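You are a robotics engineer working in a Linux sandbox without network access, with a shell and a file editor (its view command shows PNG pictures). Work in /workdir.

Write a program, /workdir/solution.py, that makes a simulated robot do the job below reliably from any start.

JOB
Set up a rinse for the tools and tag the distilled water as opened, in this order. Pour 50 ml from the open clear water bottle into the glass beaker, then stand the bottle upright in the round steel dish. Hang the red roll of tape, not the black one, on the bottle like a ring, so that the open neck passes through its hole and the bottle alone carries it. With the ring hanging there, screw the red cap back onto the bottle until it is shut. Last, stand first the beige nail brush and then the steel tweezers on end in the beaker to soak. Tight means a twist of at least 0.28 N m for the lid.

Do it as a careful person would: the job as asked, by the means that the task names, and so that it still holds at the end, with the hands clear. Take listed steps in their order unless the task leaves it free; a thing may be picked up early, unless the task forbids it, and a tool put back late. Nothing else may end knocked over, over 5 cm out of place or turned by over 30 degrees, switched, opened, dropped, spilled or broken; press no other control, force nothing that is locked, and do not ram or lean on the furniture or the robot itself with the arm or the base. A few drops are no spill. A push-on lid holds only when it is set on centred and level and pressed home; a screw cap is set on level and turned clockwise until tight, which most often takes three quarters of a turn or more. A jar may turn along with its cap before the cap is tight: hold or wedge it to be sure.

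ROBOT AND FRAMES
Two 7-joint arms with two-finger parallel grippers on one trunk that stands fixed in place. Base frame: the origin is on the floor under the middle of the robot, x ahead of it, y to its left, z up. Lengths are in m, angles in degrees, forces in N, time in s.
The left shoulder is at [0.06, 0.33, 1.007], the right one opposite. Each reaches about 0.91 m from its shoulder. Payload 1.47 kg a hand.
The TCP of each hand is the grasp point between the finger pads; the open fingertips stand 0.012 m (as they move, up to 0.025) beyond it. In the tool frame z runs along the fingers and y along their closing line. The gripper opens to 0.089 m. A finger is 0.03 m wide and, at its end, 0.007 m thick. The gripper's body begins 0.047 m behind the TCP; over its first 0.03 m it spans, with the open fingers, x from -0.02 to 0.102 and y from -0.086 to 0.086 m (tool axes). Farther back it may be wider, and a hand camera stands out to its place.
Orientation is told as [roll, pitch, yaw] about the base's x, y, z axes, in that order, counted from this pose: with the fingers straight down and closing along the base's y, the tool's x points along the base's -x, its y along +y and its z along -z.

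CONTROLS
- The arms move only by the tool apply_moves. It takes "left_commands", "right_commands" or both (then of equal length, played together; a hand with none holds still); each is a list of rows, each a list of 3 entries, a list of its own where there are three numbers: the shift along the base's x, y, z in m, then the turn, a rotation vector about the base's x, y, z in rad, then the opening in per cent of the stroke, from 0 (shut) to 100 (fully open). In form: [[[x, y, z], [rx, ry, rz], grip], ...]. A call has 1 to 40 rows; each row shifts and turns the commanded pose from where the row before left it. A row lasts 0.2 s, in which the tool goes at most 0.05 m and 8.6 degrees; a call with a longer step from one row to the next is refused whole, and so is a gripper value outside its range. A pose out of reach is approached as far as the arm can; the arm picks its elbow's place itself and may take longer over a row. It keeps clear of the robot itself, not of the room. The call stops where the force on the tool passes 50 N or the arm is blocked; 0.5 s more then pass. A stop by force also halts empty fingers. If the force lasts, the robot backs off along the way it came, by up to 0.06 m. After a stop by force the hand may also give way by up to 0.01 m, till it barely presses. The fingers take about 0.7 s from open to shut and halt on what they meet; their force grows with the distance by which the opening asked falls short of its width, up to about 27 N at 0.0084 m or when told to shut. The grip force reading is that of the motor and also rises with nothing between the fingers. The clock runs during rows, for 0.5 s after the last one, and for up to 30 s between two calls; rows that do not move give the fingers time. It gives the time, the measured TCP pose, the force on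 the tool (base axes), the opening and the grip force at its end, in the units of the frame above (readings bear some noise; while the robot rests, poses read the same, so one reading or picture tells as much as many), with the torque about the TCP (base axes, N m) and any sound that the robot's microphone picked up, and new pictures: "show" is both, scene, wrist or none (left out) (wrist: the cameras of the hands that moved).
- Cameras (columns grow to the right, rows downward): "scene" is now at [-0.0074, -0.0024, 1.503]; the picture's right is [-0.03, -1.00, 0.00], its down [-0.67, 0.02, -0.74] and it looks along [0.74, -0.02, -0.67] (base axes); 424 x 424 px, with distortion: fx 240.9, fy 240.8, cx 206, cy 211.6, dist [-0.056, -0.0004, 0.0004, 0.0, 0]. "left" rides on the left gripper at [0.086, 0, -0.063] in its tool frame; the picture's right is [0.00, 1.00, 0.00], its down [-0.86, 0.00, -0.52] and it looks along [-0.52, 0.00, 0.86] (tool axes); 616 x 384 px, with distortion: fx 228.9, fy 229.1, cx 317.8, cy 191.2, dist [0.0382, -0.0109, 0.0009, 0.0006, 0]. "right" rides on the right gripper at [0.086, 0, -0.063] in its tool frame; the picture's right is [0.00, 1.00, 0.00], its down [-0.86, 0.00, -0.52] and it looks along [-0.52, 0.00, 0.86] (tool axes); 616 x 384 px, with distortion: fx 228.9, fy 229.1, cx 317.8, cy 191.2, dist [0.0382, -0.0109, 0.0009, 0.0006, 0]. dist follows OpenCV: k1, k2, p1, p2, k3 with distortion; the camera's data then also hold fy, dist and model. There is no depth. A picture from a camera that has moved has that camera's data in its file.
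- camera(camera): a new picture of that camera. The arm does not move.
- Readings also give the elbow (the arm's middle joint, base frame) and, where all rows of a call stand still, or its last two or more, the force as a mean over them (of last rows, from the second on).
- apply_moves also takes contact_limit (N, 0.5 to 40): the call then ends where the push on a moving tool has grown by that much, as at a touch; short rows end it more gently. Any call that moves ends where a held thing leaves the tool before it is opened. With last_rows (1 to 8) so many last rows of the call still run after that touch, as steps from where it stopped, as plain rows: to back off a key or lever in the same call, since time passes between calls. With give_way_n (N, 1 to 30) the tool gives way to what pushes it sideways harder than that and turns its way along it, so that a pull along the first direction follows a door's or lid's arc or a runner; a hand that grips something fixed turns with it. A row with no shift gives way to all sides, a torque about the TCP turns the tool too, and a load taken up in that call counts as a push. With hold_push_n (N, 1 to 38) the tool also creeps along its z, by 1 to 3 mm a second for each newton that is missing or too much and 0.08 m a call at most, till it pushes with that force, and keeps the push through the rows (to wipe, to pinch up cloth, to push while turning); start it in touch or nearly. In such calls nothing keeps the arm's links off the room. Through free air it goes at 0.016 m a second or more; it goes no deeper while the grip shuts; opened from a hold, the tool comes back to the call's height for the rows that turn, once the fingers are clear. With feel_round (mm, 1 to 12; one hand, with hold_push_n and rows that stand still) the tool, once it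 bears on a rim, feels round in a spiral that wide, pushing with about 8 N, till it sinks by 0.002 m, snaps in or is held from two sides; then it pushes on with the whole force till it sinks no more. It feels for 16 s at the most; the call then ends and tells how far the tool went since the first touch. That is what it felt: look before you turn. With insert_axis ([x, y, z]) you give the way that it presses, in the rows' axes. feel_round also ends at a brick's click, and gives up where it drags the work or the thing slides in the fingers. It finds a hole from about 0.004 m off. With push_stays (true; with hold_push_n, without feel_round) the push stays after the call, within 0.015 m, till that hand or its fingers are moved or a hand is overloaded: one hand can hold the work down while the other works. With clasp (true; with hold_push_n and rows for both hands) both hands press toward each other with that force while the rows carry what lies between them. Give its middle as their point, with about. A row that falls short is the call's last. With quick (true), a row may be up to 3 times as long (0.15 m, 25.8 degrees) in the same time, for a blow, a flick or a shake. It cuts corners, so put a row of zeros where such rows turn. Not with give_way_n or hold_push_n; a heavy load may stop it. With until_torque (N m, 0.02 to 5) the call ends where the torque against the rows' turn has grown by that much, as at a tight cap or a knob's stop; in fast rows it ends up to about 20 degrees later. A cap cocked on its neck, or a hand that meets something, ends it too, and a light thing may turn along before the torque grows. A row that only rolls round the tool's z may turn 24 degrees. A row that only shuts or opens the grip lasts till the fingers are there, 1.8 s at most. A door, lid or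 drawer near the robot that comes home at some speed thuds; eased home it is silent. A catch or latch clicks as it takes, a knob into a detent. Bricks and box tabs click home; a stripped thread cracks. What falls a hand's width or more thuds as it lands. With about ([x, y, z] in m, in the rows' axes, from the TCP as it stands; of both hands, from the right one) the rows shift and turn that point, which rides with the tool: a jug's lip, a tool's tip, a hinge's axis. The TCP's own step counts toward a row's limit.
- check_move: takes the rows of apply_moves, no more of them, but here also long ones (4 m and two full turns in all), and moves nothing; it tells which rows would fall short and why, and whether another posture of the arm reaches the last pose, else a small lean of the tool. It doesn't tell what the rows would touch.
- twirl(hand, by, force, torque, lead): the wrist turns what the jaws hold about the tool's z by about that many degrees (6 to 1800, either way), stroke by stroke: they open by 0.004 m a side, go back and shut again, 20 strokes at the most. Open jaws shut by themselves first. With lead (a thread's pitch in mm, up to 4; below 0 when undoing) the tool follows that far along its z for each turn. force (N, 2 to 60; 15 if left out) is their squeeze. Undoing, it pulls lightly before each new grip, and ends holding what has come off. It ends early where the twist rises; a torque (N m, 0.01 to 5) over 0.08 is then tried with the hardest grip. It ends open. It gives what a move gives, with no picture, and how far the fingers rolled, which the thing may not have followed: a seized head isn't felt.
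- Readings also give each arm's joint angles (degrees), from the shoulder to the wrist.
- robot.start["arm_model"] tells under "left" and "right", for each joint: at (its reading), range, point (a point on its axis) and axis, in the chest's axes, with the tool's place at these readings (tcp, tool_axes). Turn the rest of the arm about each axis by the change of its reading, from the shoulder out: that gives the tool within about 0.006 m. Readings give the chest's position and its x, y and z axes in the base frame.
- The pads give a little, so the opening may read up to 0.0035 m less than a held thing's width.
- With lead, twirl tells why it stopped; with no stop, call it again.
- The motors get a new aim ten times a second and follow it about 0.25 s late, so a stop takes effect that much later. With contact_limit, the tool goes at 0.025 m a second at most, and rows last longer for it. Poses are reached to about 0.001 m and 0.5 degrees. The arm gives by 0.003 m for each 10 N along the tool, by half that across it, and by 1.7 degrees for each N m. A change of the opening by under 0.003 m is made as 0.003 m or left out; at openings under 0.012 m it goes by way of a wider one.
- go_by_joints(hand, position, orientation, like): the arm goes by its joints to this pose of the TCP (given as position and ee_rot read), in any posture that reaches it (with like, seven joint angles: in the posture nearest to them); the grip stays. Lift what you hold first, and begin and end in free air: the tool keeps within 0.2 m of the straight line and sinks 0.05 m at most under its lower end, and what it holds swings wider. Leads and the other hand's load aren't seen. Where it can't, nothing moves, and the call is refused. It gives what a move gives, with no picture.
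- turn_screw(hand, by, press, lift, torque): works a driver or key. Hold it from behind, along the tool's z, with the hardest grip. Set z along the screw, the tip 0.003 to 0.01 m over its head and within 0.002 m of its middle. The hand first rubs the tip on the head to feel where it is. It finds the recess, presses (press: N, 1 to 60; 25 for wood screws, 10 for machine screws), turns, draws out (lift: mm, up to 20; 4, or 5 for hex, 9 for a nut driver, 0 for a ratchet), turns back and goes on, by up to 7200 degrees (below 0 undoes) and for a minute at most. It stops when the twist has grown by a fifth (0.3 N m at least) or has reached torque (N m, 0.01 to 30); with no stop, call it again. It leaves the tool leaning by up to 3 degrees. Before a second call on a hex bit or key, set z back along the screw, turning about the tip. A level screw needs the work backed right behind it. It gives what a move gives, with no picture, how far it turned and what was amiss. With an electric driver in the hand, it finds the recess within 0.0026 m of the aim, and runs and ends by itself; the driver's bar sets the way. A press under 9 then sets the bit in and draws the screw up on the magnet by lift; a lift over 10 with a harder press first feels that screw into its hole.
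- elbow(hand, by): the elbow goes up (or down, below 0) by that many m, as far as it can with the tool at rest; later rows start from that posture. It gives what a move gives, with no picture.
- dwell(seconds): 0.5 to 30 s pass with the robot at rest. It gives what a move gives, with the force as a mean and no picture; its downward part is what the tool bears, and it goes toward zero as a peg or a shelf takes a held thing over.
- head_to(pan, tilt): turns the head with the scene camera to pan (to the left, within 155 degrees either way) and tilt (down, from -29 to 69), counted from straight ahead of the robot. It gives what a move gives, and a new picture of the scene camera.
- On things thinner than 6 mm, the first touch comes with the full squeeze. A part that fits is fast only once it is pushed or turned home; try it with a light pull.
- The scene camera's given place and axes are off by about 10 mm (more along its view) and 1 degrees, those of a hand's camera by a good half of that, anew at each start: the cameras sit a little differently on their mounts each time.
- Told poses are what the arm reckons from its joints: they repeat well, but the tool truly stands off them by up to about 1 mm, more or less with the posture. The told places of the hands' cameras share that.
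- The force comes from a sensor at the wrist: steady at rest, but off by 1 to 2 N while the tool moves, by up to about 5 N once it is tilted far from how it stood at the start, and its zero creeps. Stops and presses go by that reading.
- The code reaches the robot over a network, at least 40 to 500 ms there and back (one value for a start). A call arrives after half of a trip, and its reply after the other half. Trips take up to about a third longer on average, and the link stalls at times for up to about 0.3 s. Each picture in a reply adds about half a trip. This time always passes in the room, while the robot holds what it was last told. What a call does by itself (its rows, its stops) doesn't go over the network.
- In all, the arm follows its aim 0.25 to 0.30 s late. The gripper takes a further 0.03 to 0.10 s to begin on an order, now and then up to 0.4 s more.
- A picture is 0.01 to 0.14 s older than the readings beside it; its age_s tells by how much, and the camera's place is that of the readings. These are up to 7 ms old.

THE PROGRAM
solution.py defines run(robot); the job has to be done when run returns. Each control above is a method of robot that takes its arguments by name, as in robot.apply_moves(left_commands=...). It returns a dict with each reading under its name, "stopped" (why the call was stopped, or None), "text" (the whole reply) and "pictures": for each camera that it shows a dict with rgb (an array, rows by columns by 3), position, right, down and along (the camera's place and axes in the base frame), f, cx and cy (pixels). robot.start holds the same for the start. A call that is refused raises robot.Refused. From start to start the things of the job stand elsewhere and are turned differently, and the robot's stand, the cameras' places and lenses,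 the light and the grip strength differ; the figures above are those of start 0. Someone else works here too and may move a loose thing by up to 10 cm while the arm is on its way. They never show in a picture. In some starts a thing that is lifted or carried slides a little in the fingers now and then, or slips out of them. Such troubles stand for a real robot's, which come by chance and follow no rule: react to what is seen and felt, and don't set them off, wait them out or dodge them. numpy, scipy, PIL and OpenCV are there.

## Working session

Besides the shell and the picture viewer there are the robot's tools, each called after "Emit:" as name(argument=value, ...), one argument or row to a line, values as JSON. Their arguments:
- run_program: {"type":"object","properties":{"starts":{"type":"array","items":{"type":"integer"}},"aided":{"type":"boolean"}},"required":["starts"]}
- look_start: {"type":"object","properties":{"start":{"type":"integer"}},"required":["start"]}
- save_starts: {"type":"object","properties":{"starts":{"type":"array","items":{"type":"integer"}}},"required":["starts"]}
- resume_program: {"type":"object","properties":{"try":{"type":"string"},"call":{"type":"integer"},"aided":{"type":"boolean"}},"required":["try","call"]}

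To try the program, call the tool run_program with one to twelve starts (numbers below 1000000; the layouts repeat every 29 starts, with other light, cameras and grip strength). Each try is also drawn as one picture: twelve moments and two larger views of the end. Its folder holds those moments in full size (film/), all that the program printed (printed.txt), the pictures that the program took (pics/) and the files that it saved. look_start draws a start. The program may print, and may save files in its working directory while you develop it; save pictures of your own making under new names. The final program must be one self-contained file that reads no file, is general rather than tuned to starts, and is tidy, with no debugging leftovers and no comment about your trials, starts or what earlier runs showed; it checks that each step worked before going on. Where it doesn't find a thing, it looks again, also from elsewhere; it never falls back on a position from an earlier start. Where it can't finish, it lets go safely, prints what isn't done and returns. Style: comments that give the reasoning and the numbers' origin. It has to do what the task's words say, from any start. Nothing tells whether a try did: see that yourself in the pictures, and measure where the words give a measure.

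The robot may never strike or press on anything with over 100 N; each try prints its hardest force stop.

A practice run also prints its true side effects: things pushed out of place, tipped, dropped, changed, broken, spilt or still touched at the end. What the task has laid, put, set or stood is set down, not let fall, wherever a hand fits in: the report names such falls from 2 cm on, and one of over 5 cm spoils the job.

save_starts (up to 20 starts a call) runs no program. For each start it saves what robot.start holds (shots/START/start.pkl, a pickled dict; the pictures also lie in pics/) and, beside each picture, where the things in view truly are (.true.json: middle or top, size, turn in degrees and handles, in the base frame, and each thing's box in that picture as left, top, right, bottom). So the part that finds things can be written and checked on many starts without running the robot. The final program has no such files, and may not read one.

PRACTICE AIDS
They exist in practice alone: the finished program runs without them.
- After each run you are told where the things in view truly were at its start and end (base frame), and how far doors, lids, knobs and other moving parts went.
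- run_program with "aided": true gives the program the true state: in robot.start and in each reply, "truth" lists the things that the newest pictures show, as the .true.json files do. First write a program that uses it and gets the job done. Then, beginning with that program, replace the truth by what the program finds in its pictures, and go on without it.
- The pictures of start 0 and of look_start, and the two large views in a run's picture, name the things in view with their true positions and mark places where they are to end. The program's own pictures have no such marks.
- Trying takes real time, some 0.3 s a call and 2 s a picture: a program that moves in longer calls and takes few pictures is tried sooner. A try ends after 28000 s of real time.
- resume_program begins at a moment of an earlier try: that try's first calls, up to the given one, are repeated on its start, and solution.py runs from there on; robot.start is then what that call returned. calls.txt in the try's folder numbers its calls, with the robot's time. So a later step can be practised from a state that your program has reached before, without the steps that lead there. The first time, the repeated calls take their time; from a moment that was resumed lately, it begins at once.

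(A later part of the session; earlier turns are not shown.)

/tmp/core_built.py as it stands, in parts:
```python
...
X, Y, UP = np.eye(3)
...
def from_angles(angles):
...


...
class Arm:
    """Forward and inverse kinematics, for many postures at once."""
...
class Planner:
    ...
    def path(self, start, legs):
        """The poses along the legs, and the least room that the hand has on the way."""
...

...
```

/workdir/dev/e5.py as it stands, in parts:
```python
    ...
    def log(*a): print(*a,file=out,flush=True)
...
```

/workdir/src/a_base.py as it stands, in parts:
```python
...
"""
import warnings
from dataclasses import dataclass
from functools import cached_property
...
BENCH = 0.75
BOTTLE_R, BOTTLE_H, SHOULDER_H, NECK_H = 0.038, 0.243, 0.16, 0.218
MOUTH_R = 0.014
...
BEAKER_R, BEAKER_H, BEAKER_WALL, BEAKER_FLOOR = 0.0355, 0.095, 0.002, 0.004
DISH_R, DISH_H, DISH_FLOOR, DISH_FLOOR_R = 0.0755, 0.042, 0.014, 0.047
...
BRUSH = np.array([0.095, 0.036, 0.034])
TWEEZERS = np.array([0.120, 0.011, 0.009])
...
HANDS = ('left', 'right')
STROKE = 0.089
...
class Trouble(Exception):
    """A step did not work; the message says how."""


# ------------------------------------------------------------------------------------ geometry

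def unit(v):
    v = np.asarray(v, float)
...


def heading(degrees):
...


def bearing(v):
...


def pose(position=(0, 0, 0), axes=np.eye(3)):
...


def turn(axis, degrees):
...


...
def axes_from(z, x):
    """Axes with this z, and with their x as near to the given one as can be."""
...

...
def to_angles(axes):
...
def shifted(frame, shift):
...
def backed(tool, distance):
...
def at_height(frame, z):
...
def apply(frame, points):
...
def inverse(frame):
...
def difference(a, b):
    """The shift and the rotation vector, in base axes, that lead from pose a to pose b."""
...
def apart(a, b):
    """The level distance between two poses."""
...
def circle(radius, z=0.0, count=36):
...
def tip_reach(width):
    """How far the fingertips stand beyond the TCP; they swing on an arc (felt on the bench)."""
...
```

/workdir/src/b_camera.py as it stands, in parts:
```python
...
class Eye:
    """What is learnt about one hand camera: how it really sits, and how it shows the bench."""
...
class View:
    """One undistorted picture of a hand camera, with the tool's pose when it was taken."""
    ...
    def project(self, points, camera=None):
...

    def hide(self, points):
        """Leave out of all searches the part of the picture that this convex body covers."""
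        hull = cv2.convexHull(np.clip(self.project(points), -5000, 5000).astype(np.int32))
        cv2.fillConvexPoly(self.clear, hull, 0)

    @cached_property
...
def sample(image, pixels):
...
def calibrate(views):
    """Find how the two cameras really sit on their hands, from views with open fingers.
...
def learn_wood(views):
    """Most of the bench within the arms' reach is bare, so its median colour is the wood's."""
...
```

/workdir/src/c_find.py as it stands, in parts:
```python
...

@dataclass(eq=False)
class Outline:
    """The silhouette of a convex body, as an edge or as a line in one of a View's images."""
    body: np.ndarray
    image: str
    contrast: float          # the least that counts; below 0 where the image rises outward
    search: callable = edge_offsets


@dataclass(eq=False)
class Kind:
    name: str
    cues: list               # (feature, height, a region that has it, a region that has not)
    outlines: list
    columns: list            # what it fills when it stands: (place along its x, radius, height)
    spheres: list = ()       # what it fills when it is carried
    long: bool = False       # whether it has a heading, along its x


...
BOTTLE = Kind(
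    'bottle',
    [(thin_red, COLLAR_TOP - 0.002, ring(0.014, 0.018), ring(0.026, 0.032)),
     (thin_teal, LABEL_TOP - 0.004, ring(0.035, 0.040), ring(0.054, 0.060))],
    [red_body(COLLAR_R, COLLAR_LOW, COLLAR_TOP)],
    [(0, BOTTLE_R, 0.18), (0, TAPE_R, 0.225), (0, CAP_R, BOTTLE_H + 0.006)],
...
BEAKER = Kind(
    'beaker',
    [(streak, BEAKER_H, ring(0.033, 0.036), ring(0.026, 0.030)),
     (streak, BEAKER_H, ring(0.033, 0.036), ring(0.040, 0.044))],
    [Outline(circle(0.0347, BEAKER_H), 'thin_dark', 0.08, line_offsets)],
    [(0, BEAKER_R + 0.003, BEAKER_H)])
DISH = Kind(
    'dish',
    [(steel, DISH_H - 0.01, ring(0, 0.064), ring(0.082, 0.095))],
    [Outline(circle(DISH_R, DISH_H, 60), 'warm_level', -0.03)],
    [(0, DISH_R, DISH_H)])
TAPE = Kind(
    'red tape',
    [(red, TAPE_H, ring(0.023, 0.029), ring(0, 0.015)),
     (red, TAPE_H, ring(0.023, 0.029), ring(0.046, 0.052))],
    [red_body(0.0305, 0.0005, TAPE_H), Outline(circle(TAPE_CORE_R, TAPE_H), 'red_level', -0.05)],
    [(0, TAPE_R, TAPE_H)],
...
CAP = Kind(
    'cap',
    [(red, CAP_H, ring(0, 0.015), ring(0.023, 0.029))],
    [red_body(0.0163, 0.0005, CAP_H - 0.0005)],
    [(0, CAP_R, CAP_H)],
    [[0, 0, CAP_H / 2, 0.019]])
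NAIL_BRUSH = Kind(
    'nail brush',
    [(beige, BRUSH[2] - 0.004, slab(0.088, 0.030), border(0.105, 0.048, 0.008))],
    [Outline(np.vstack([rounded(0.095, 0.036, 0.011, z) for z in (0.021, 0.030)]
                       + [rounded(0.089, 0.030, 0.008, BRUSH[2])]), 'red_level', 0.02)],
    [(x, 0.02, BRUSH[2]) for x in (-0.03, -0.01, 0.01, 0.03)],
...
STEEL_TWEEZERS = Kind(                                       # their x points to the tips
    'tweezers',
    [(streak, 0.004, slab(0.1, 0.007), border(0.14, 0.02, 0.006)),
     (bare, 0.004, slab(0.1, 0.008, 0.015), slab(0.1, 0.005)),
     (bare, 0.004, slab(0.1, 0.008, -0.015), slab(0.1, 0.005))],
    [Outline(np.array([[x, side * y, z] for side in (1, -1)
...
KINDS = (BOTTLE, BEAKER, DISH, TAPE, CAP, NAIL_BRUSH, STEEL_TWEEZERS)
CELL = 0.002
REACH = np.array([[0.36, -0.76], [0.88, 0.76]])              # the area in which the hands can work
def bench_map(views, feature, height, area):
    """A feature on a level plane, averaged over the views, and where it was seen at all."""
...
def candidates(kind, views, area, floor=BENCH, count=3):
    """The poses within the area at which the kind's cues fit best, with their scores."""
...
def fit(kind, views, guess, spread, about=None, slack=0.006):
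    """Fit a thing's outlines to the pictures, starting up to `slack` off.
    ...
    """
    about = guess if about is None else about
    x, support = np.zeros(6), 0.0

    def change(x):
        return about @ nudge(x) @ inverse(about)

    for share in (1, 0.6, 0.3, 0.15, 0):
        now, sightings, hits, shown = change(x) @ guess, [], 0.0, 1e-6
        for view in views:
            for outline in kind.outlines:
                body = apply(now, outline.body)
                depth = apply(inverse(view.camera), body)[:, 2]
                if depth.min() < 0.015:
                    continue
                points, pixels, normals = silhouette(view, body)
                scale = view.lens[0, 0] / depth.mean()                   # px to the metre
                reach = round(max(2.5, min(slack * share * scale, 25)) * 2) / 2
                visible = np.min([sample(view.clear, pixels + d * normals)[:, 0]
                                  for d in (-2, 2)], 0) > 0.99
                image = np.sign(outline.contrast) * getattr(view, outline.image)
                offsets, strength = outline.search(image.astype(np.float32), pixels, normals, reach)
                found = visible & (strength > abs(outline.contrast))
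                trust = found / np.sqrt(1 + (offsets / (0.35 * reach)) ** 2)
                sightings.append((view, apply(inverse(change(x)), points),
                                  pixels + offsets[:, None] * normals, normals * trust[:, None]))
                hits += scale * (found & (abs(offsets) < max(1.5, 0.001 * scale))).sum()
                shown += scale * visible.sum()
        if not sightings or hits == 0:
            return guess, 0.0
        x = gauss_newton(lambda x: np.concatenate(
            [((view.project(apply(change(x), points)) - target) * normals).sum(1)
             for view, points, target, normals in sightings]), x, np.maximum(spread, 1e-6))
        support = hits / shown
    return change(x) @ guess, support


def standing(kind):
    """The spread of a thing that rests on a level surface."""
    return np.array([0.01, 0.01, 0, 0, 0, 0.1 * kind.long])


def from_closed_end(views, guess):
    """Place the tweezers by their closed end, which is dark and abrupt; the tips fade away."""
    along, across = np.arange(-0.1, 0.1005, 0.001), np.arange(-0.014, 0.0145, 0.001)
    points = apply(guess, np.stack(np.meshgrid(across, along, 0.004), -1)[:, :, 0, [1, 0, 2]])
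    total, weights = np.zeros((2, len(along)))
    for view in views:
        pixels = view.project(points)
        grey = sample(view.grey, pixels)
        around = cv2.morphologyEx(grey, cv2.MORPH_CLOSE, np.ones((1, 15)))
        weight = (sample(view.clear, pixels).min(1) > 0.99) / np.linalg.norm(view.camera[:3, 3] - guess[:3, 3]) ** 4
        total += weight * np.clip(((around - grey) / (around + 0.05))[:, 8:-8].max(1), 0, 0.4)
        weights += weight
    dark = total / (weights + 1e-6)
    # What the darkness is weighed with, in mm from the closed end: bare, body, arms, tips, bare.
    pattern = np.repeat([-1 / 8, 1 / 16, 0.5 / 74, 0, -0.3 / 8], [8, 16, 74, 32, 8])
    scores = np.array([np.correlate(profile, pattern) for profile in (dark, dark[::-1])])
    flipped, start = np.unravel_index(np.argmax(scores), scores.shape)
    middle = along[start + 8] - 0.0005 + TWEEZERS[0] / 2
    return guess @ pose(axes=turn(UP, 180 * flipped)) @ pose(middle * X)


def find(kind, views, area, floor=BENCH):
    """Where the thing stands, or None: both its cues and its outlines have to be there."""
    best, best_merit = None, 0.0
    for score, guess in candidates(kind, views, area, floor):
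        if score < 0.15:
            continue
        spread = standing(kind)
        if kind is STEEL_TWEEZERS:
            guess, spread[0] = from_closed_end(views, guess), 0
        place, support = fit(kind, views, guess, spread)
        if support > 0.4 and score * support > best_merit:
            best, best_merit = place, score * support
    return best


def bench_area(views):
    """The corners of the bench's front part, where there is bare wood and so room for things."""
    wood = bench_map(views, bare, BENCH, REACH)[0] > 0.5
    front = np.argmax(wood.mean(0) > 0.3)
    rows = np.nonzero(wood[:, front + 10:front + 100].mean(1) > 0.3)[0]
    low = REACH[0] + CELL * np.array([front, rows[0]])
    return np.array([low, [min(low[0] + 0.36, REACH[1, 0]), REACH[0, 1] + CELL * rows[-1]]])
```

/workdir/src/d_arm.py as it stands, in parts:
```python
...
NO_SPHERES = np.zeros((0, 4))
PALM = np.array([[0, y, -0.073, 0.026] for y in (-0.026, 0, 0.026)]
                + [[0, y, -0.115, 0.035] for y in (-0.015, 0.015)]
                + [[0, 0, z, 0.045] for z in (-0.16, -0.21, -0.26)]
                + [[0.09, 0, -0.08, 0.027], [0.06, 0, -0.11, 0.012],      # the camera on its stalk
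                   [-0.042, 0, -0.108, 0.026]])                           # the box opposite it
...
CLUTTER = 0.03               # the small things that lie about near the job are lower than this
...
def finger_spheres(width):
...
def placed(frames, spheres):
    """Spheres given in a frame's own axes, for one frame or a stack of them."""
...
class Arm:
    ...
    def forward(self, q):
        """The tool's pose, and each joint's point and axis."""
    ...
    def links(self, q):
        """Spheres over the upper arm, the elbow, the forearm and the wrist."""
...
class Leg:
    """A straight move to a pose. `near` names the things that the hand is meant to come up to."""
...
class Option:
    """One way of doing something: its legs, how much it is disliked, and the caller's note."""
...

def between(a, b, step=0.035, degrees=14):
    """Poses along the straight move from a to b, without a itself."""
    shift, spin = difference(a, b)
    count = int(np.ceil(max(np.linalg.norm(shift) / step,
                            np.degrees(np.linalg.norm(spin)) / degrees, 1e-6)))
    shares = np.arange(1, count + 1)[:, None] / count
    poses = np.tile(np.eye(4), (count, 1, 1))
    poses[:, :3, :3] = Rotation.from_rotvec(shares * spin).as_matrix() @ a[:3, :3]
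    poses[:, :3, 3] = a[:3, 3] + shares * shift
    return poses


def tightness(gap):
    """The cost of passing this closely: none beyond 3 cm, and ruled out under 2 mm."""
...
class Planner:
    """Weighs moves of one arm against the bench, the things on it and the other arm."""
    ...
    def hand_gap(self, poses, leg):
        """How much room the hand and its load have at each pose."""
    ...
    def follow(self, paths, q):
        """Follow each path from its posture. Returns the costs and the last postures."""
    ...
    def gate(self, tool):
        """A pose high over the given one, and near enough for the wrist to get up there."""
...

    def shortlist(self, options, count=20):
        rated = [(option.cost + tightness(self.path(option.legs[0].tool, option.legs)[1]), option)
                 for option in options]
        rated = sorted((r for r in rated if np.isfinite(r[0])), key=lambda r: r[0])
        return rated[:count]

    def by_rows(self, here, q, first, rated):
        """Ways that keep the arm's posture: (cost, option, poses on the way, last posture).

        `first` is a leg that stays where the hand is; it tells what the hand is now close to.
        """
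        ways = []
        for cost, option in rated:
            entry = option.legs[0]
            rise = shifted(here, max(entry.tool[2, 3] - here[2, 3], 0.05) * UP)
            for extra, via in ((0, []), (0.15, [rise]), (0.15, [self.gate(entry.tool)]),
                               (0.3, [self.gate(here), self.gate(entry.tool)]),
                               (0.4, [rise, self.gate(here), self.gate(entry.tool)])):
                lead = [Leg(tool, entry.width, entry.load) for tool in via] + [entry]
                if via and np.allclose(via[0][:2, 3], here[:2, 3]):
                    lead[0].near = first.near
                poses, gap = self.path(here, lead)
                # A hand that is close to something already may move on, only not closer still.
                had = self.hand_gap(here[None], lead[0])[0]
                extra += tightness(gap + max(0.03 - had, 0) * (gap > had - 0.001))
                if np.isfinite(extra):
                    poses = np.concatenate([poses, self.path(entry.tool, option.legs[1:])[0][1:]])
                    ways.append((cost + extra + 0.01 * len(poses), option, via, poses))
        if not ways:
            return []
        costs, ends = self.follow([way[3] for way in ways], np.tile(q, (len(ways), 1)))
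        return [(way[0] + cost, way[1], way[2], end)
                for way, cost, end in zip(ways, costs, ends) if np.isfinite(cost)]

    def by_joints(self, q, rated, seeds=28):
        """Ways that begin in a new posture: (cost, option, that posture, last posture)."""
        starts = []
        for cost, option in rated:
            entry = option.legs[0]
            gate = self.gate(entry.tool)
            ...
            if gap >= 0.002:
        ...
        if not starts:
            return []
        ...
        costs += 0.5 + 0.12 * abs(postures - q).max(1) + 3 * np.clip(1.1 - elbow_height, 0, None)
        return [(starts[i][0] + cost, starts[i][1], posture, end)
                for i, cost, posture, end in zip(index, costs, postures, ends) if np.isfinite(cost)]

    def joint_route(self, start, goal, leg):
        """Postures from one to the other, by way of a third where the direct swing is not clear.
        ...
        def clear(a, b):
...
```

View /workdir/v/a.png

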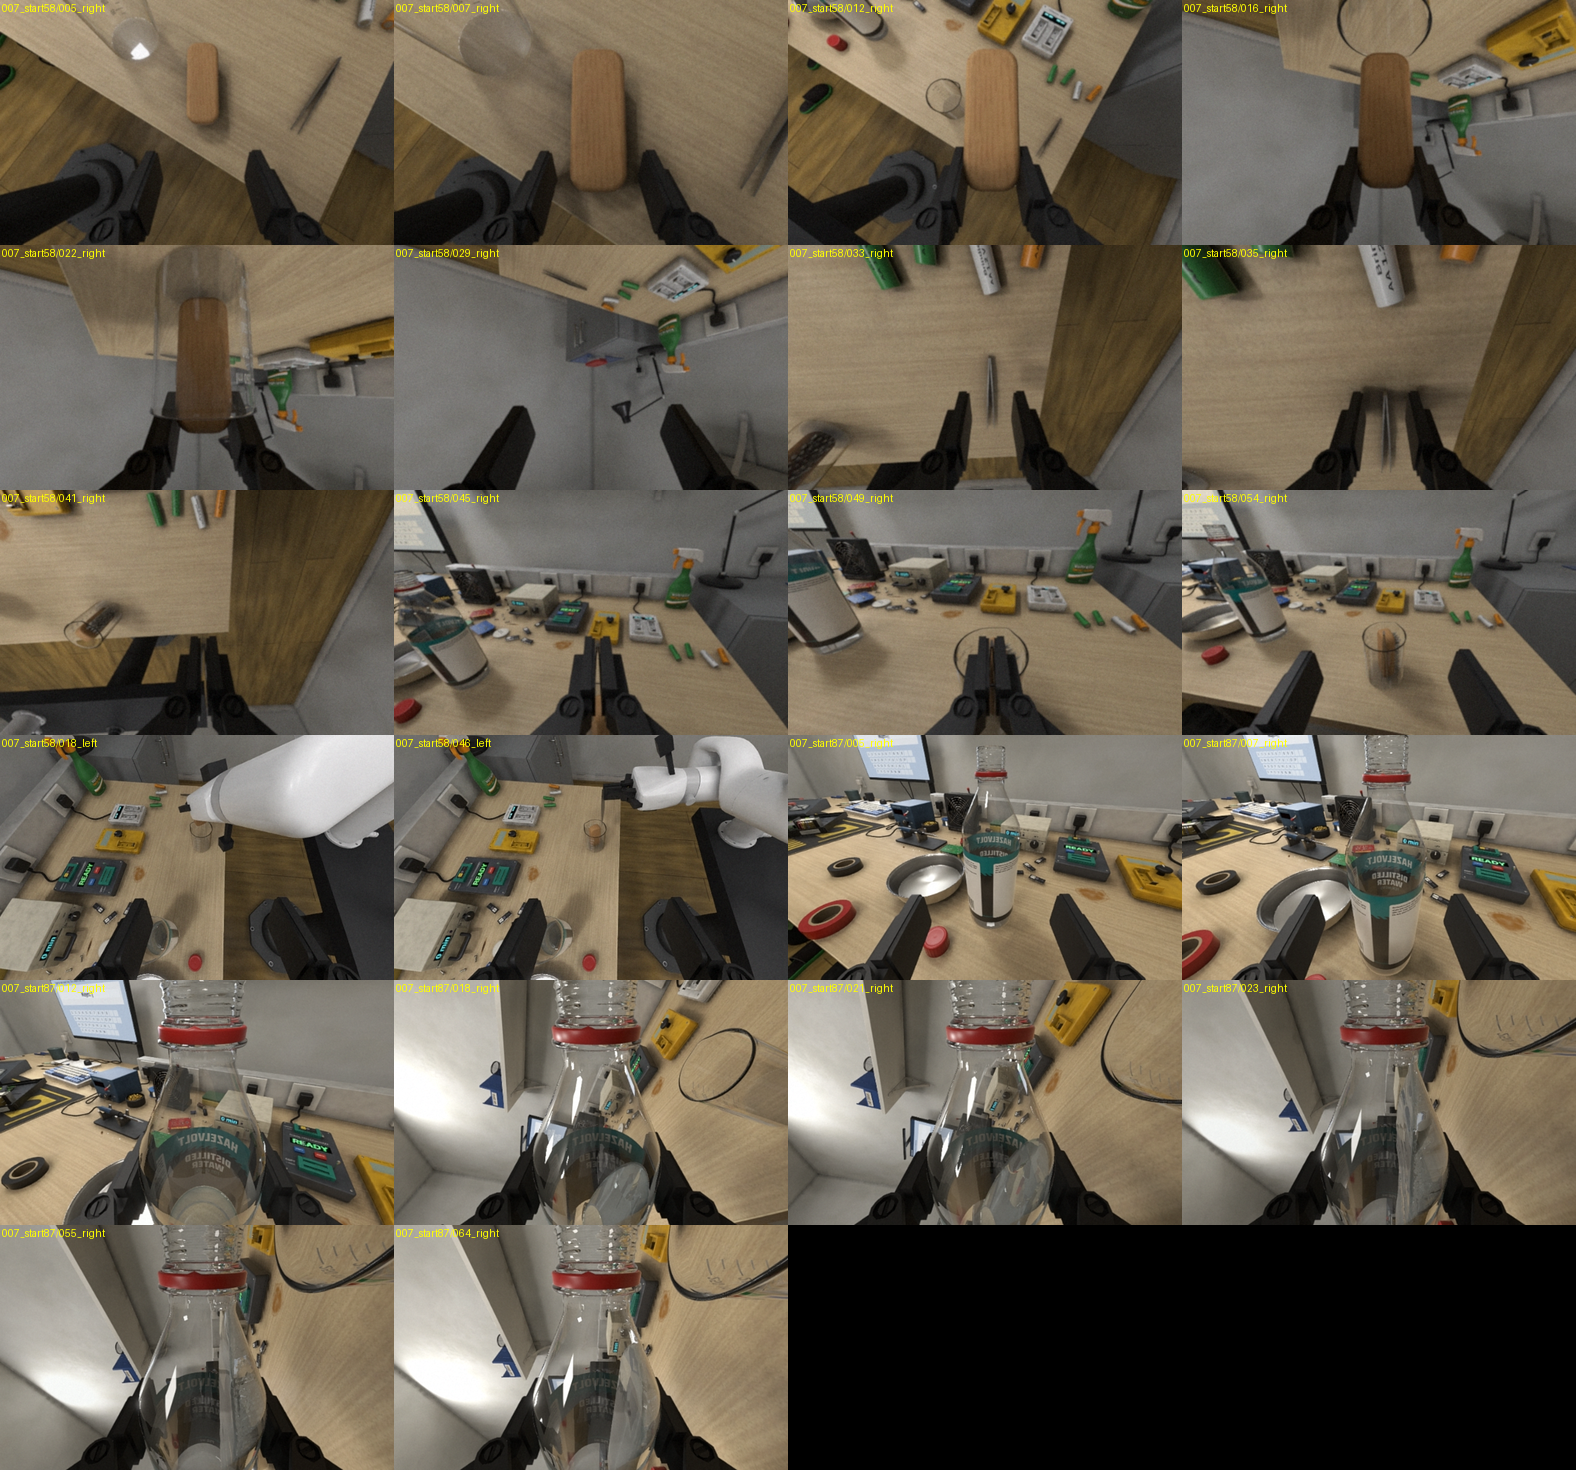

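```bash
cd /workdir; head -30 runs/007_start87/calls.txt | cut -c1-160; cat runs/009_start0/calls.txt | head -12 | cut -c1-160; cat > /tmp/a.py <<'E'
import pickle,numpy as np,sys
sys.path.insert(0,'/workdir/dev')
from core import *
for s in (0,16,27):
    L=pickle.load(open(f'/workdir/runs/005_start{s}/log.pkl','rb'))
    o=[]
    for tag,r in L:
        z=from_angles(r['right_ee_rot'])[:,2]
        w=(np.array(r['right_torque'])+np.cross(0.155*z,r['right_ft_force']))@np.cross(UP,z)/0.155
        th=np.degrees(np.arccos(from_angles(r['right_ee_rot'])[2,0]))
        if tag in('empty','lift') or (tag!='down' and tag>=89): o.append(f"{tag}:{th:.1f} {r['t']:.1f} {r['right_mean force'][2]:.3f} {w:.2f}")
    print(s,' | '.join(o))
print(L[0][1]['text']); print(L[0][1].keys())
st=pickle.load(open('/workdir/shots/0/start.pkl','rb')); a=Arm(st,'right'); print(a.points, a.tool)
E
python3 /tmp/a.py
```

```text
1 3.0 s apply_moves
2 6.8 s go_by_joints
3 8.3 s apply_moves
4 8.5 s camera
5 9.6 s apply_moves
6 9.8 s camera
7 11.3 s apply_moves
8 12.9 s apply_moves
9 14.2 s apply_moves
10 14.4 s camera
11 15.7 s apply_moves
12 18.3 s apply_moves
13 20.4 s apply_moves
14 21.8 s apply_moves
15 22.0 s camera
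16 23.6 s apply_moves
17 23.7 s camera
18 25.5 s apply_moves
19 25.6 s camera
20 25.9 s camera
21 26.8 s apply_moves
22 27.7 s apply_moves
23 28.6 s apply_moves
24 29.5 s apply_moves
25 30.4 s apply_moves
26 31.2 s apply_moves
27 32.7 s apply_moves
28 33.6 s apply_moves
29 34.5 s apply_moves
30 35.4 s apply_moves
1 3.9 s go_by_joints
2 6.2 s go_by_joints
3 8.3 s apply_moves
4 9.2 s apply_moves
5 9.3 s camera
6 10.7 s apply_moves
7 10.8 s camera
8 14.0 s apply_moves
9 15.3 s apply_moves
10 15.4 s camera
11 16.7 s apply_moves
12 16.8 s camera
0 empty:0.2 10.2 0.680 -0.35 | empty:0.2 11.3 0.690 -0.35 | empty:0.2 12.5 0.700 -0.35 | empty:0.2 13.6 0.700 -0.41 | lift:0.1 17.5 -1.570 1.81 | lift:0.1 18.6 -1.580 1.86 | lift:0.1 19.8 -1.600 1.77 | lift:0.1 20.9 -1.580 1.89 | 89.0:88.9 108.8 -1.500 2.02 | 89.0:88.9 109.9 -1.490 2.02 | 90.0:89.9 112.0 -1.640 2.06 | 90.0:89.9 113.1 -1.630 2.11 | 91.0:91.0 115.1 -1.590 2.04 | 91.0:91.0 116.2 -1.590 2.08 | 92.0:92.0 118.2 -1.860 2.13 | 92.0:92.0 119.3 -1.830 2.03 | 92.0:92.0 120.7 -1.800 2.00 | 92.0:92.0 121.8 -1.770 1.95 | 92.0:92.0 123.0 -1.770 2.02 | 92.0:92.0 124.1 -1.760 1.93 | 92.0:92.0 125.2 -1.760 1.93 | 92.0:92.0 126.3 -1.750 1.97 | 92.0:92.0 127.4 -1.750 1.92 | 92.0:92.0 128.6 -1.750 1.96 | 93.0:93.2 130.6 -1.430 1.89 | 93.0:93.2 131.7 -1.360 1.73 | 93.0:93.2 133.1 -1.300 1.73 | 93.0:93.2 134.2 -1.260 1.63 | 93.0:93.2 135.3 -1.220 1.62 | 93.0:93.2 136.5 -1.180 1.62 | 93.0:93.2 137.6 -1.180 1.69 | 93.0:93.2 138.7 -1.170 1.63 | 93.0:93.2 139.9 -1.160 1.59 | 93.0:93.2 141.0 -1.140 1.69
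16 empty:nan 11.1 0.140 -0.04 | empty:nan 12.3 0.140 0.04 | empty:0.0 13.5 0.140 -0.04 | empty:nan 14.7 0.150 0.04 | lift:0.0 18.8 -2.050 2.20 | lift:0.0 20.0 -2.020 2.20 | lift:nan 21.2 -2.000 2.26 | lift:0.0 22.4 -2.020 2.20 | 89.0:88.9 115.3 -1.910 2.23 | 89.0:88.9 116.5 -1.930 2.21 | 90.0:90.1 118.6 -2.070 2.13 | 90.0:90.1 119.8 -2.090 2.23 | 91.0:91.0 122.0 -2.090 2.23 | 91.0:91.0 123.2 -2.090 2.29 | 92.0:92.0 125.3 -2.060 2.16 | 92.0:92.0 126.5 -2.030 2.15 | 92.0:92.0 128.1 -2.030 2.22 | 92.0:92.0 129.2 -2.040 2.12 | 92.0:92.0 130.5 -2.050 2.22 | 92.0:92.0 131.7 -2.080 2.22 | 92.0:92.0 132.9 -2.070 2.14 | 92.0:92.0 134.1 -2.060 2.12 | 92.0:92.0 135.3 -2.050 2.12 | 92.0:92.0 136.5 -2.030 2.21 | 93.0:92.9 138.7 -1.860 2.07 | 93.0:92.9 139.9 -1.820 2.05 | 93.0:92.9 141.4 -1.780 1.97 | 93.0:92.9 142.6 -1.760 2.01 | 93.0:92.9 143.8 -1.740 1.95 | 93.0:92.9 145.0 -1.730 2.01 | 93.0:92.9 146.2 -1.720 1.97 | 93.0:92.9 147.4 -1.720 1.91 | 93.0:92.9 148.6 -1.720 1.91 | 93.0:92.9 149.8 -1.720 2.00 | 94.0:93.9 151.9 -1.960 1.87 | 94.0:93.9 153.2 -1.910 1.82 | 94.0:93.9 154.7 -1.840 1.81 | 94.0:93.9 155.9 -1.830 1.79 | 94.0:93.9 157.1 -1.810 1.71 | 94.0:93.9 158.3 -1.800 1.70 | 94.0:93.9 159.5 -1.800 1.80 | 94.0:93.9 160.7 -1.780 1.76 | 94.0:93.9 161.9 -1.770 1.76 | 94.0:93.9 163.1 -1.770 1.76
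27 empty:nan 11.2 0.010 0.17 | empty:nan 12.4 -0.010 0.23 | empty:0.0 13.5 -0.010 0.13 | empty:0.0 14.8 -0.010 0.14 | lift:0.0 19.7 -2.300 2.47 | lift:0.0 20.9 -2.280 2.51 | lift:nan 22.1 -2.300 2.47 | lift:nan 23.3 -2.310 2.55 | 89.0:88.6 136.5 -2.580 2.15 | 89.0:88.6 137.6 -2.590 2.25 | 90.0:90.2 139.7 -2.530 2.21 | 90.0:90.2 140.9 -2.540 2.21 | 91.0:90.7 143.0 -2.580 2.25 | 91.0:90.7 144.2 -2.600 2.24 | 92.0:92.3 146.3 -2.560 2.25 | 92.0:92.3 147.5 -2.500 2.30 | 92.0:92.3 149.0 -2.450 2.15 | 92.0:92.3 150.2 -2.420 2.17 | 92.0:92.3 151.4 -2.410 2.15 | 92.0:92.3 152.6 -2.400 2.07 | 92.0:92.3 153.8 -2.380 2.14 | 92.0:92.3 154.9 -2.380 2.07 | 92.0:92.3 156.1 -2.370 2.15 | 92.0:92.3 157.3 -2.380 2.01 | 93.0:92.7 159.5 -2.210 2.09 | 93.0:92.7 160.7 -2.200 1.94 | 94.0:94.0 162.7 -2.440 1.86 | 94.0:94.0 163.9 -2.370 1.76 | 94.0:94.0 165.4 -2.300 1.83 | 94.0:94.0 166.6 -2.270 1.76 | 94.0:94.0 167.8 -2.230 1.70 | 94.0:94.0 168.9 -2.250 1.65 | 94.0:94.0 170.1 -2.250 1.66 | 94.0:94.0 171.3 -2.240 1.63 | 94.0:94.0 172.5 -2.260 1.66 | 94.0:94.0 173.7 -2.250 1.70
t: 11.2
left_position: [0.4495, 0.3, 1.15]
left_ee_rot: [0.0, 0.0, 0.0]
left_ft_force: [-0.2, -0.3, -0.3]
left_mean force: [-0.21, -0.24, -0.34]
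left_torque: [0.05, -0.02, 0.0]
left_gripper_width: 0.0888
left_finger_force: 0.0
left_joint angles: [49.6, -19.1, -35.5, 101.8, -10.9, 93.9, -165.1]
left_elbow: [0.047, 0.392, 1.298]
right_position: [0.6689, 0.0187, 0.8711]
right_ee_rot: [124.8, 90.0, -30.2]
right_ft_force: [-0.1, 0.1, 0.0]
right_mean force: [-0.08, 0.11, 0.01]
right_torque: [-0.04, 0.01, 0.06]
right_gripper_width: 0.0888
right_finger_force: 0.1
right_joint angles: [81.8, 58.4, -54.0, 110.7, -160.4, 51.2, -147.2]
right_elbow: [0.14, -0.0729, 1.1339]
chest position: [-0.0002, -0.0, 1.0071]
chest axes: [[1.0, 0.0, 0.0], [0.0, 1.0, 0.0], [0.0, 0.0, 1.0]]
head pan, tilt: [1.5, 49.5]
dict_keys(['stopped', 'text', 't', 'left_position', 'left_ee_rot', 'left_ft_force', 'left_mean force', 'left_torque', 'left_gripper_width', 'left_finger_force', 'left_joint angles', 'left_elbow', 'right_position', 'right_ee_rot', 'right_ft_force', 'right_mean force', 'right_torque', 'right_gripper_width', 'right_finger_force', 'right_joint angles', 'right_elbow', 'chest position', 'chest axes', 'head pan, tilt'])
[[ 0.06 -0.33  1.01]
 [ 0.06 -0.33  1.01]
 [ 0.   -0.46  1.26]
 [ 0.04 -0.43  1.29]
 [ 0.29 -0.24  1.45]
 [ 0.29 -0.24  1.45]
 [ 0.34 -0.19  1.35]] [[-1.   -0.   -0.    0.34]
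 [-0.    1.    0.   -0.19]
 [ 0.    0.   -1.    1.2 ]
 [ 0.    0.    0.    1.  ]]/tmp/a.py:10: RuntimeWarning: invalid value encountered in arccos
  th=np.degrees(np.arccos(from_angles(r['right_ee_rot'])[2,0]))
```

```bash
cd /workdir; python3 - <<'E'
import re
def sub(f,a,b):
    s=open(f).read(); assert s.count(a)==1,(f,a,s.count(a)); open(f,'w').write(s.replace(a,b))
sub('src/a_base.py','import warnings\n','import copy\nimport warnings\n')
sub('src/b_camera.py','''    def hide(self, points):
        """Leave out of all searches the part of the picture that this convex body covers."""
        hull = cv2.convexHull(np.clip(self.project(points), -5000, 5000).astype(np.int32))
        cv2.fillConvexPoly(self.clear, hull, 0)
''','''    def without(self, bodies):
        """This view, less what the bodies cover. Each is the hull of spheres (x, y, z, radius)."""
        ball = np.vstack([np.roll(circle(1.08, count=12), k, 1) for k in range(3)])
        other = copy.copy(self)
        other.clear = self.clear.copy()
        for spheres in bodies:
            points = (spheres[:, None, :3] + (spheres[:, None, 3:] + 0.003) * ball).reshape(-1, 3)
            points = points[apply(inverse(self.camera), points)[:, 2] > 0.01]
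            if len(points):
                cv2.fillConvexPoly(other.clear, cv2.convexHull(self.project(points).astype(np.int32)), 0)
        return other
''')
f='src/c_find.py'
sub(f,'''    name: str
    cues: list ''','''    name: str
    least: tuple             # the cue score and the outline support that it must reach
    cues: list ''')
sub(f,"    'bottle',\n","    'bottle', (0.17, 0.4),\n")
sub(f,"    'beaker',\n","    'beaker', (0.25, 0.65),\n")
sub(f,"    'dish',\n","    'dish', (0.3, 0.55),\n")
sub(f,"    'red tape',\n","    'red tape', (0.2, 0.55),\n")
sub(f,"    'cap',\n","    'cap', (0.35, 0.55),\n")
sub(f,"    'nail brush',\n","    'nail brush', (0.22, 0.65),\n")
sub(f,"    'tweezers',\n","    'tweezers', (0.45, 0.35),\n")
sub(f,'''        now, sightings, hits, shown = change(x) @ guess, [], 0.0, 1e-6
        for view in views:
            for outline in kind.outlines:''','''        now, sightings, hits, shown, whole = change(x) @ guess, [], 0.0, 0.0, 0.0
        for view in views:
            for outline in kind.outlines:''')
sub(f,'''                shown += scale * visible.sum()
''','''                shown += scale * visible.sum()
                whole = max(whole, scale * len(points))
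''')
sub(f,"support = hits / shown\n","support = hits / max(shown, 0.3 * whole)         # a mere glimpse does not count fully\n")
s=open(f).read()
a=s.index('def find(kind'); b=s.index('def bench_area')
s=s[:a]+'''def refine(kind, views, guess):
    """Fit a thing that rests on a level surface, at the height of the guess."""
    spread = np.array([0.01, 0.01, 0, 0, 0, 0.1 * kind.long])
    if kind is STEEL_TWEEZERS:
        guess, spread[0] = from_closed_end(views, guess), 0
    return fit(kind, views, guess, spread)


def find(kind, views, area, floor=BENCH):
    """Where the thing stands, or None: both its cues and its outlines have to be there."""
    best, best_merit = None, 0.0
    for score, guess in candidates(kind, views, area, floor):
        if score > kind.least[0]:
            place, support = refine(kind, views, guess)
            if support > kind.least[1] and score * support > best_merit:
                best, best_merit = place, score * support
    return best


'''+s[b:]
a=s.index('def standing(kind'); b=s.index('def from_closed_end')
s=s[:a]+s[b:]
open(f,'w').write(s)

f='src/d_arm.py'
s=open(f).read()
a=s.index('    def by_rows('); b=s.index('    def by_joints(')
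s=s[:a]+'''    def by_rows(self, here, q, rated):
        """Ways that keep the arm's posture."""
        ways, paths = [], []
        for cost, option in rated:
            entry = option.legs[0]
            rest = self.path(entry.tool, option.legs[1:])[0][1:]
            had = self.hand_gap(here[None], Leg(here, entry.width, entry.load))[0]
            rise = shifted(here, max(entry.tool[2, 3] - here[2, 3], 0.05) * UP)
            for extra, via in ((0, []), (0.15, [rise]), (0.15, [self.gate(entry.tool)]),
                               (0.3, [self.gate(here), self.gate(entry.tool)]),
                               (0.4, [rise, self.gate(here), self.gate(entry.tool)])):
                poses, gap = self.path(here, [Leg(tool, entry.width, entry.load)
                                              for tool in via + [entry.tool]])
                # A hand that is close to something already may move on, only not closer still.
                extra += tightness(gap + max(0.03 - had, 0) * (gap > had - 0.001))
                if np.isfinite(extra):
                    paths.append(np.concatenate([poses, rest]))
                    ways.append(Way(cost + extra + 0.01 * len(paths[-1]), option, via=via))
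        if ways:
            for way, cost in zip(ways, self.follow(paths, np.tile(q, (len(ways), 1)))[0]):
                way.cost += cost
        return [way for way in ways if np.isfinite(way.cost)]

'''+s[b:]
open(f,'w').write(s)
sub(f,'''def between(a, b''','''@dataclass
class Way:
    """How to get to an option's first pose: by rows through `via`, or by way of a new posture."""
    cost: float
    option: Option
    via: list = None
    posture: np.ndarray = None


def between(a, b''')
sub(f,'''        """Ways that begin in a new posture: (cost, option, that posture, last posture)."""''','''        """Ways that begin with a swing into a new posture, high over the option's first pose."""''')
sub(f,'''        return [(starts[i][0] + cost, starts[i][1], posture, end)
                for i, cost, posture, end in zip(index, costs, postures, ends) if np.isfinite(cost)]''','''        return [Way(starts[i][0] + cost, starts[i][1], posture=posture)
                for i, cost, posture in zip(index, costs, postures)
                if np.isfinite(cost) and abs(posture - q).max() > 0.3]''')
sub(f,'''    def shortlist(self, options, count=20):
        rated = [(option.cost + tightness(self.path(option.legs[0].tool, option.legs)[1]), option)
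                 for option in options]
''','''    def stretch(self, option):
        """The cost of having the wrist near the end of its reach."""
        wrists = np.array([backed(leg.tool, 0.247)[:3, 3] for leg in option.legs])
        far = np.linalg.norm(wrists - self.arm.points[0], axis=1).max()
        return np.inf if far > 0.76 else 10 * max(far - 0.62, 0)

    def shortlist(self, options, count=20):
        """The options that leave the hand the most room, each with its cost."""
        rated = [(option.cost + self.stretch(option)
                  + tightness(self.path(option.legs[0].tool, option.legs)[1]), option)
                 for option in options]
''')
E
cat > src/e_hand.py <<'E'

# ----------------------------------------------------------------------------------- the hands

LEVER = 0.155                # from the wrist's sensor to the TCP
ML = 0.00981                 # what a millilitre of water weighs


def rows_through(poses, opening, step=0.04, degrees=7.5):
    """Rows for straight moves through the poses. Each move begins and ends at half speed."""
    rows = []
    for a, b in zip(poses, poses[1:]):
        shift, spin = difference(a, b)
        count = int(np.ceil(max(np.linalg.norm(shift) / step,
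                                np.degrees(np.linalg.norm(spin)) / degrees, 1e-6)))
        shares = np.r_[0.5, np.ones(count - 1), 0.5] / count if count > 1 else [1.0]
        rows += [[(share * shift).tolist(), (share * spin).tolist(), 100 * opening / STROKE]
                 for share in shares]
    return rows


class Hand:
    """One arm with its gripper and its camera, and what it holds."""

    def __init__(self, cell, name):
        self.cell, self.name = cell, name
        self.arm, self.eye = Arm(cell.readings, name), Eye()
        self.opening = STROKE    # as last asked for
        self.holds = None        # the kind of thing that it carries
        self.grasp = None        # that thing's pose in tool axes
        self.way_out = []        # the poses that lead back from close work into free air

    def read(self, key):
        return np.array(self.cell.readings[f'{self.name}_{key}'])

    @property
    def tool(self):
        return pose(self.read('position'), from_angles(self.read('ee_rot')))

    @property
    def width(self):
        return float(self.read('gripper_width'))

    @property
    def posture(self):
        return np.radians(self.read('joint angles'))

    @property
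    def thing(self):
        return self.tool @ self.grasp

    @property
    def load(self):
        return placed(self.grasp, np.array(self.holds.spheres)) if self.holds else NO_SPHERES

    @property
    def spheres(self):
        """All of the arm, without its load."""
        return np.vstack([placed(self.tool, np.vstack([PALM, finger_spheres(self.width)])),
                          self.arm.links(self.posture)])

    def carrying(self, place):
        """The tool's pose that puts the held thing in this place."""
        return place @ inverse(self.grasp)

    def leg(self, tool, near=()):
        return Leg(tool, self.width if self.holds else self.opening, self.load, near)

    def upright(self, axis, azimuth):
        """Axes for the held thing: upright, and turned to give a tool axis this bearing."""
        return turn(UP, azimuth - bearing(inverse(self.grasp)[:3, axis]))

    def command(self, control, **arguments):
        """Call a control that moves the arm, and see that the load is still there afterwards."""
        reply = self.cell.call(control, **arguments)
        if self.holds and self.width < GRIPS[self.holds].width * 0.4:
            kind = self.holds
            self.cell.lose(kind, self.thing)
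            self.holds = None
            raise Trouble(f'the {kind.name} slipped out of the fingers')
        return reply

    def play(self, rows, **options):
        """Play rows, 40 to a call. Returns why they were stopped, or None."""
        for first in range(0, len(rows), 40):
            reply = self.command('apply_moves', **{f'{self.name}_commands': rows[first:first + 40]},
                                 **options)
            if reply['stopped']:
                return reply['stopped']
        return None

    def move(self, *poses, opening=None, **pace):
        """Move in straight lines through free air."""
        if opening is not None:
            self.opening = opening
        poses = poses or [self.tool]
        stopped = self.play(rows_through([self.tool, *poses], self.opening, **pace))
        shift, spin = difference(self.tool, poses[-1])
        if stopped or np.linalg.norm(shift) > 0.008 or np.linalg.norm(spin) > 0.06:
            raise Trouble(f'the {self.name} hand did not get there: {stopped or "out of reach"}')

    def touch(self, target, force=2, step=0.002):
        """Move toward a pose until something pushes back. Returns how far short that was."""
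        way = unit(difference(self.tool, target)[0])
        self.play(rows_through([self.tool, target], self.opening, step), contact_limit=force)
        return difference(self.tool, target)[0] @ way

    def can_reach(self, poses):
        rows = rows_through([self.tool, *poses], self.opening, step=9, degrees=360)
        try:
            reply = self.cell.call('check_move', **{f'{self.name}_commands': rows})
        except Trouble:
            return False
        return f'{self.name} hand would fall short' not in reply

    def seize(self, kind):
        """Shut the fingers, and make sure by their width that they have the thing."""
        self.move(opening=0)
        if abs(self.width - GRIPS[kind].width) > GRIPS[kind].tolerance:
            found = self.width
            self.move(opening=GRIPS[kind].opening)
            raise Trouble(f'the fingers shut to {found * 1000:.0f} mm, not on the {kind.name}')

    def release(self, opening):
        self.holds = None
        self.move(opening=opening)

    def back_out(self):
        poses, self.way_out = self.way_out, []
        if poses:
            self.move(*poses, step=0.025, degrees=5)

    def view(self, reply):
        return View(reply['pictures'][self.name], self.eye, self.tool, self.width)

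    def look(self):
        """Take a picture, and see in it how the load now lies in the fingers."""
        view = self.view(self.cell.call('camera', camera=self.name))
        if self.holds and self.holds is not STEEL_TWEEZERS:
            # Between two flat pads a thing can only slide, and turn about their closing line.
            pads = self.tool @ pose(0.012 * UP)
            spread = np.array([0.005, 0.001, 0.005, 0.01, 0.08, 0.01])
            place, support = fit(self.holds, [view], self.thing, spread, pads)
            if support > 0.4:
                self.grasp = inverse(self.tool) @ place
        return view

    def weigh(self):
        """Two readings of the load in N, for a level tool: by the torque and by the force.

        The torque about the wrist's sensor scatters by 0.04 N, but keeps its zero. The mean force
        scatters by only 0.012 N, but its zero jumps by some 0.15 N whenever the arm moves.
        """
        self.command('dwell', seconds=0.5)
        along = self.tool[:3, 2]
        torque = self.read('torque') + np.cross(LEVER * along, self.read('ft_force'))
        return np.array([torque @ np.cross(UP, along) / LEVER, -self.read('mean force')[2]])

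    def weight(self, readings):
        return np.mean([self.weigh()[0] for _ in range(readings)])


@dataclass
class Grip:
    """How a kind of thing is taken."""
    opening: float           # of the fingers on their way to it
    width: float             # what they read once shut on it: its size less the pads' give
    tolerance: float
    stages: tuple            # how far back along the tool the hand stops to look


GRIPS = {BOTTLE: Grip(STROKE, 0.0704, 0.005, (0.17, 0.11, 0.06)),
         TAPE: Grip(STROKE, 0.061, 0.004, (0.13, 0.035)),
         CAP: Grip(0.06, 0.0346, 0.003, (0.13, 0.035)),
         NAIL_BRUSH: Grip(0.06, 0.036, 0.003, (0.14, 0.05)),
         STEEL_TWEEZERS: Grip(0.035, 0.0048, 0.003, (0.12, 0.03))}


# ------------------------------------------------------------------- the robot at its workbench

# Four views for each hand (TCP; roll, pitch, yaw). They overlap, and they differ in all three
# angles, which the calibration needs; the fingertips stay 6 cm over the bottle.
SURVEY = {'left': [([0.54, 0.42, 1.07], [0, 0, 50]), ([0.56, 0.34, 1.10], [-18, 25, 30]),
                   ([0.58, 0.20, 1.08], [22, 0, 15]), ([0.52, 0.14, 1.10], [0, 0, 0])],
          'right': [([0.52, -0.08, 1.10], [0, 0, 5]), ([0.58, -0.16, 1.08], [-22, 0, -10]),
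                    ([0.55, -0.34, 1.07], [0, 0, -45]), ([0.56, -0.30, 1.10], [18, 25, -25])]}


class Cell:
    """Both hands, and where the things were last seen."""

    def __init__(self, robot):
        self.robot, self.readings = robot, dict(robot.start)
        self.hands = self.left, self.right = [Hand(self, name) for name in HANDS]
        self.places = {}         # of the things that stand on their own
        self.lost = {}           # where a missing thing was last
        self.area, self.overview = REACH, []

    def call(self, control, **arguments):
        try:
            reply = getattr(self.robot, control)(**arguments)
        except self.robot.Refused as refusal:
            raise Trouble(f'{control} was refused: {refusal}') from refusal
        self.readings.update(reply)
        return reply

    def other(self, hand):
        return self.right if hand is self.left else self.left

    def lose(self, kind, place):
        self.places.pop(kind, None)
        self.lost[kind] = place[:3, 3]

    # Moving

    def planner(self, hand):
        columns = {kind: np.array([[*apply(place, x * X)[:2], radius, place[2, 3] + height]
                                   for x, radius, height in kind.columns])
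                   for kind, place in self.places.items()}
        other = self.other(hand)
        return Planner(hand.arm, np.vstack([other.spheres, placed(other.tool, other.load)]),
                       columns, self.area[0, 0])

    def go(self, hand, options, purpose):
        """Move to the first pose of the best option that can be carried through; return it."""
        hand.back_out()
        planner = self.planner(hand)
        rated = planner.shortlist(options)
        for _ in range(3):
            ways = planner.by_rows(hand.tool, hand.posture, rated)
            # An open bottle is never swung, and nothing else is while the rows do well enough.
            if hand.holds is not BOTTLE and all(way.cost > rated[0][0] + 1 for way in ways):
                ways += planner.by_joints(hand.posture, rated)
            for way in sorted(ways, key=lambda way: way.cost)[:12]:
                entry = way.option.legs[0]
                if way.posture is not None:
                    if self.swing(hand, planner, way.posture):
                        break
                elif hand.can_reach(way.via + [leg.tool for leg in way.option.legs]):
                    pace = dict(step=0.03, degrees=6) if hand.holds else {}
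                    hand.move(*way.via, entry.tool, opening=0 if hand.holds else entry.width, **pace)
                    return way.option
            else:
                break
        raise Trouble(f'the {hand.name} hand has no free way {purpose}')

    def swing(self, hand, planner, posture):
        """Change the arm's posture, up in free air. Returns whether the arm has moved."""
        leg = hand.leg(planner.gate(hand.tool))
        poses, gap = planner.path(hand.tool, [leg])
        cost, (start,) = planner.follow([poses], hand.posture[None])
        rises = np.isfinite(cost[0]) and gap > min(0.002, planner.hand_gap(poses[:1], leg)[0] - 0.001)
        route = planner.joint_route(start if rises else hand.posture, posture, leg)
        if route is None:
            return False
        if rises and len(poses) > 2:
            hand.move(leg.tool)
        for q in route:
            tool = hand.arm.forward(q[None])[0][0]
            try:
                reply = hand.command('go_by_joints', hand=hand.name, position=tool[:3, 3].tolist(),
                                     orientation=to_angles(tool[:3, :3]).tolist(),
                                     like=np.degrees(q).tolist())
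            except Refusal:
                break
            if reply['stopped']:
                raise Trouble(f'the {hand.name} arm was stopped: {reply["stopped"]}')
        return True

    def park(self, hand):
        """Take a hand up and out to its own side, where it is in nobody's way."""
        side = 1 if hand is self.left else -1
        if hand.tool[1, 3] * side > 0.4 and hand.tool[2, 3] > 1.05 and not hand.way_out:
            return
        options = [Option([hand.leg(pose([x, side * y, z], axes))])
                   for x, y, z in ((0.46, 0.48, 1.12), (0.56, 0.44, 1.1))
                   for axes in [turn(UP, side * a) @ hand.tool[:3, :3] for a in (-30, 0, 30, 60)]
                   + [from_angles([0, 0, side * a]) for a in (0, 50)]]
        self.go(hand, options, 'to its side')

    # Seeing

    def survey(self):
        """Look the bench over, calibrate the cameras on it, and find what can be found."""
        views = [hand.view(self.readings) for hand in self.hands]
        for stop in range(4):
            rows = [rows_through([hand.tool, pose(position, from_angles(angles))], STROKE)
                    for hand in self.hands for position, angles in [SURVEY[hand.name][stop]]]
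            length = max(map(len, rows)) + 2                   # two still rows, for sharp pictures
            left, right = (r + [[[0, 0, 0], [0, 0, 0], 100]] * (length - len(r)) for r in rows)
            reply = self.call('apply_moves', left_commands=left, right_commands=right, show='wrist')
            views += [hand.view(reply) for hand in self.hands]
        if calibrate(views) < 200:
            raise Trouble('the pictures share too few points to calibrate the cameras')
        learn_wood(views)
        self.overview = views[2:]
        self.area = bench_area(self.overview)
        for kind in KINDS:
            place = find(kind, [self.clear_view(view, kind) for view in self.overview], self.area)
            if place is not None:
                self.places[kind] = place

    def clear_view(self, view, kind):
        """The view without the loads, the other arm and the red-necked bottle."""
        bodies = [placed(hand.tool, hand.load) for hand in self.hands if hand.holds]
        if view not in self.overview:
            bodies += [sphere[None] for hand in self.hands if hand.eye is not view.eye
                       for sphere in hand.spheres]
        if kind in (TAPE, CAP) and BOTTLE in self.places:
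            bodies.append(placed(self.places[BOTTLE], np.array([[0, 0, 0.215, 0.036]])))
        return view.without(bodies)

    def watch(self, hand, point, distances=(0.28, 0.36), steep=0.0):
        """Bring a hand's camera to face a point, and look. `steep` favours views from above."""
        options = []
        for yaw in range(0, 360, 30):
            for pitch in (-25, 0, 25):
                axes = from_angles([0, pitch, yaw])
                along = axes @ [-0.52, 0, 0.86]
                options += [Option([Leg(pose(point - distance * along - axes @ [0.086, 0, -0.063], axes),
                                        STROKE)], distance + (0.5 + steep) * (1 + along[2]))
                            for distance in distances]
        self.go(hand, options, 'to look')
        return hand.look()

    def where(self, kind):
        """A thing's place. If it is not known, look for it from one place after another."""
        if kind in self.places:
            return self.places[kind]
        (front, right), (_, left) = self.area
        spots = [np.array([front + 0.15, y, BENCH]) for y in np.linspace(right + 0.12, left - 0.12, 6)]
        if kind in self.lost:
            last = np.r_[self.lost[kind][:2], BENCH]
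            spots = [last] + sorted(spots, key=lambda spot: np.linalg.norm(spot - last))
        views = []
        for spot in spots:
            free = [hand for hand in self.hands if not hand.holds]
            hand = min(free, key=lambda hand: np.linalg.norm(hand.arm.points[0] - spot))
            try:
                self.park(self.other(hand))
                # Until the bottle is found, the hand has to stay above wherever it may be.
                high = BOTTLE not in self.places and self.right.holds is not BOTTLE
                view = self.watch(hand, spot, (0.48, 0.54) if high else (0.3, 0.38))
            except Trouble:
                continue
            views.append(self.clear_view(view, kind))
            place = find(kind, views[-2:], self.area)
            if place is not None:
                self.places[kind] = place
                return place
        raise Trouble(f'the {kind.name} is nowhere to be seen')

    def confirm(self, kind, view, tolerance=0.015):
        """Bring a thing's place up to date; if it is far off, the plan that led here is void."""
        before, views = self.places[kind], [self.clear_view(view, kind)]
        place, support = refine(kind, views, before)
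        if support < kind.least[1]:
            # Someone may move a thing by up to 10 cm.
            place = find(kind, views, before[:2, 3] + [[-0.13], [0.13]], before[2, 3])
        if place is None:
            self.lose(kind, before)
            raise Trouble(f'the {kind.name} is not where it was')
        if kind is NAIL_BRUSH and place[:3, 0] @ before[:3, 0] < 0:        # its ends look alike
            place = place @ pose(axes=turn(UP, 180))
        self.places[kind] = place
        if apart(place, before) > tolerance or (kind.long and place[:3, 0] @ before[:3, 0] < 0.98):
            raise Trouble(f'the {kind.name} has moved')
        return place

    # Taking things

    def reach_for(self, hand, kind, grasps, then=lambda tool: []):
        """Put the open fingers round a thing, looking on the way.

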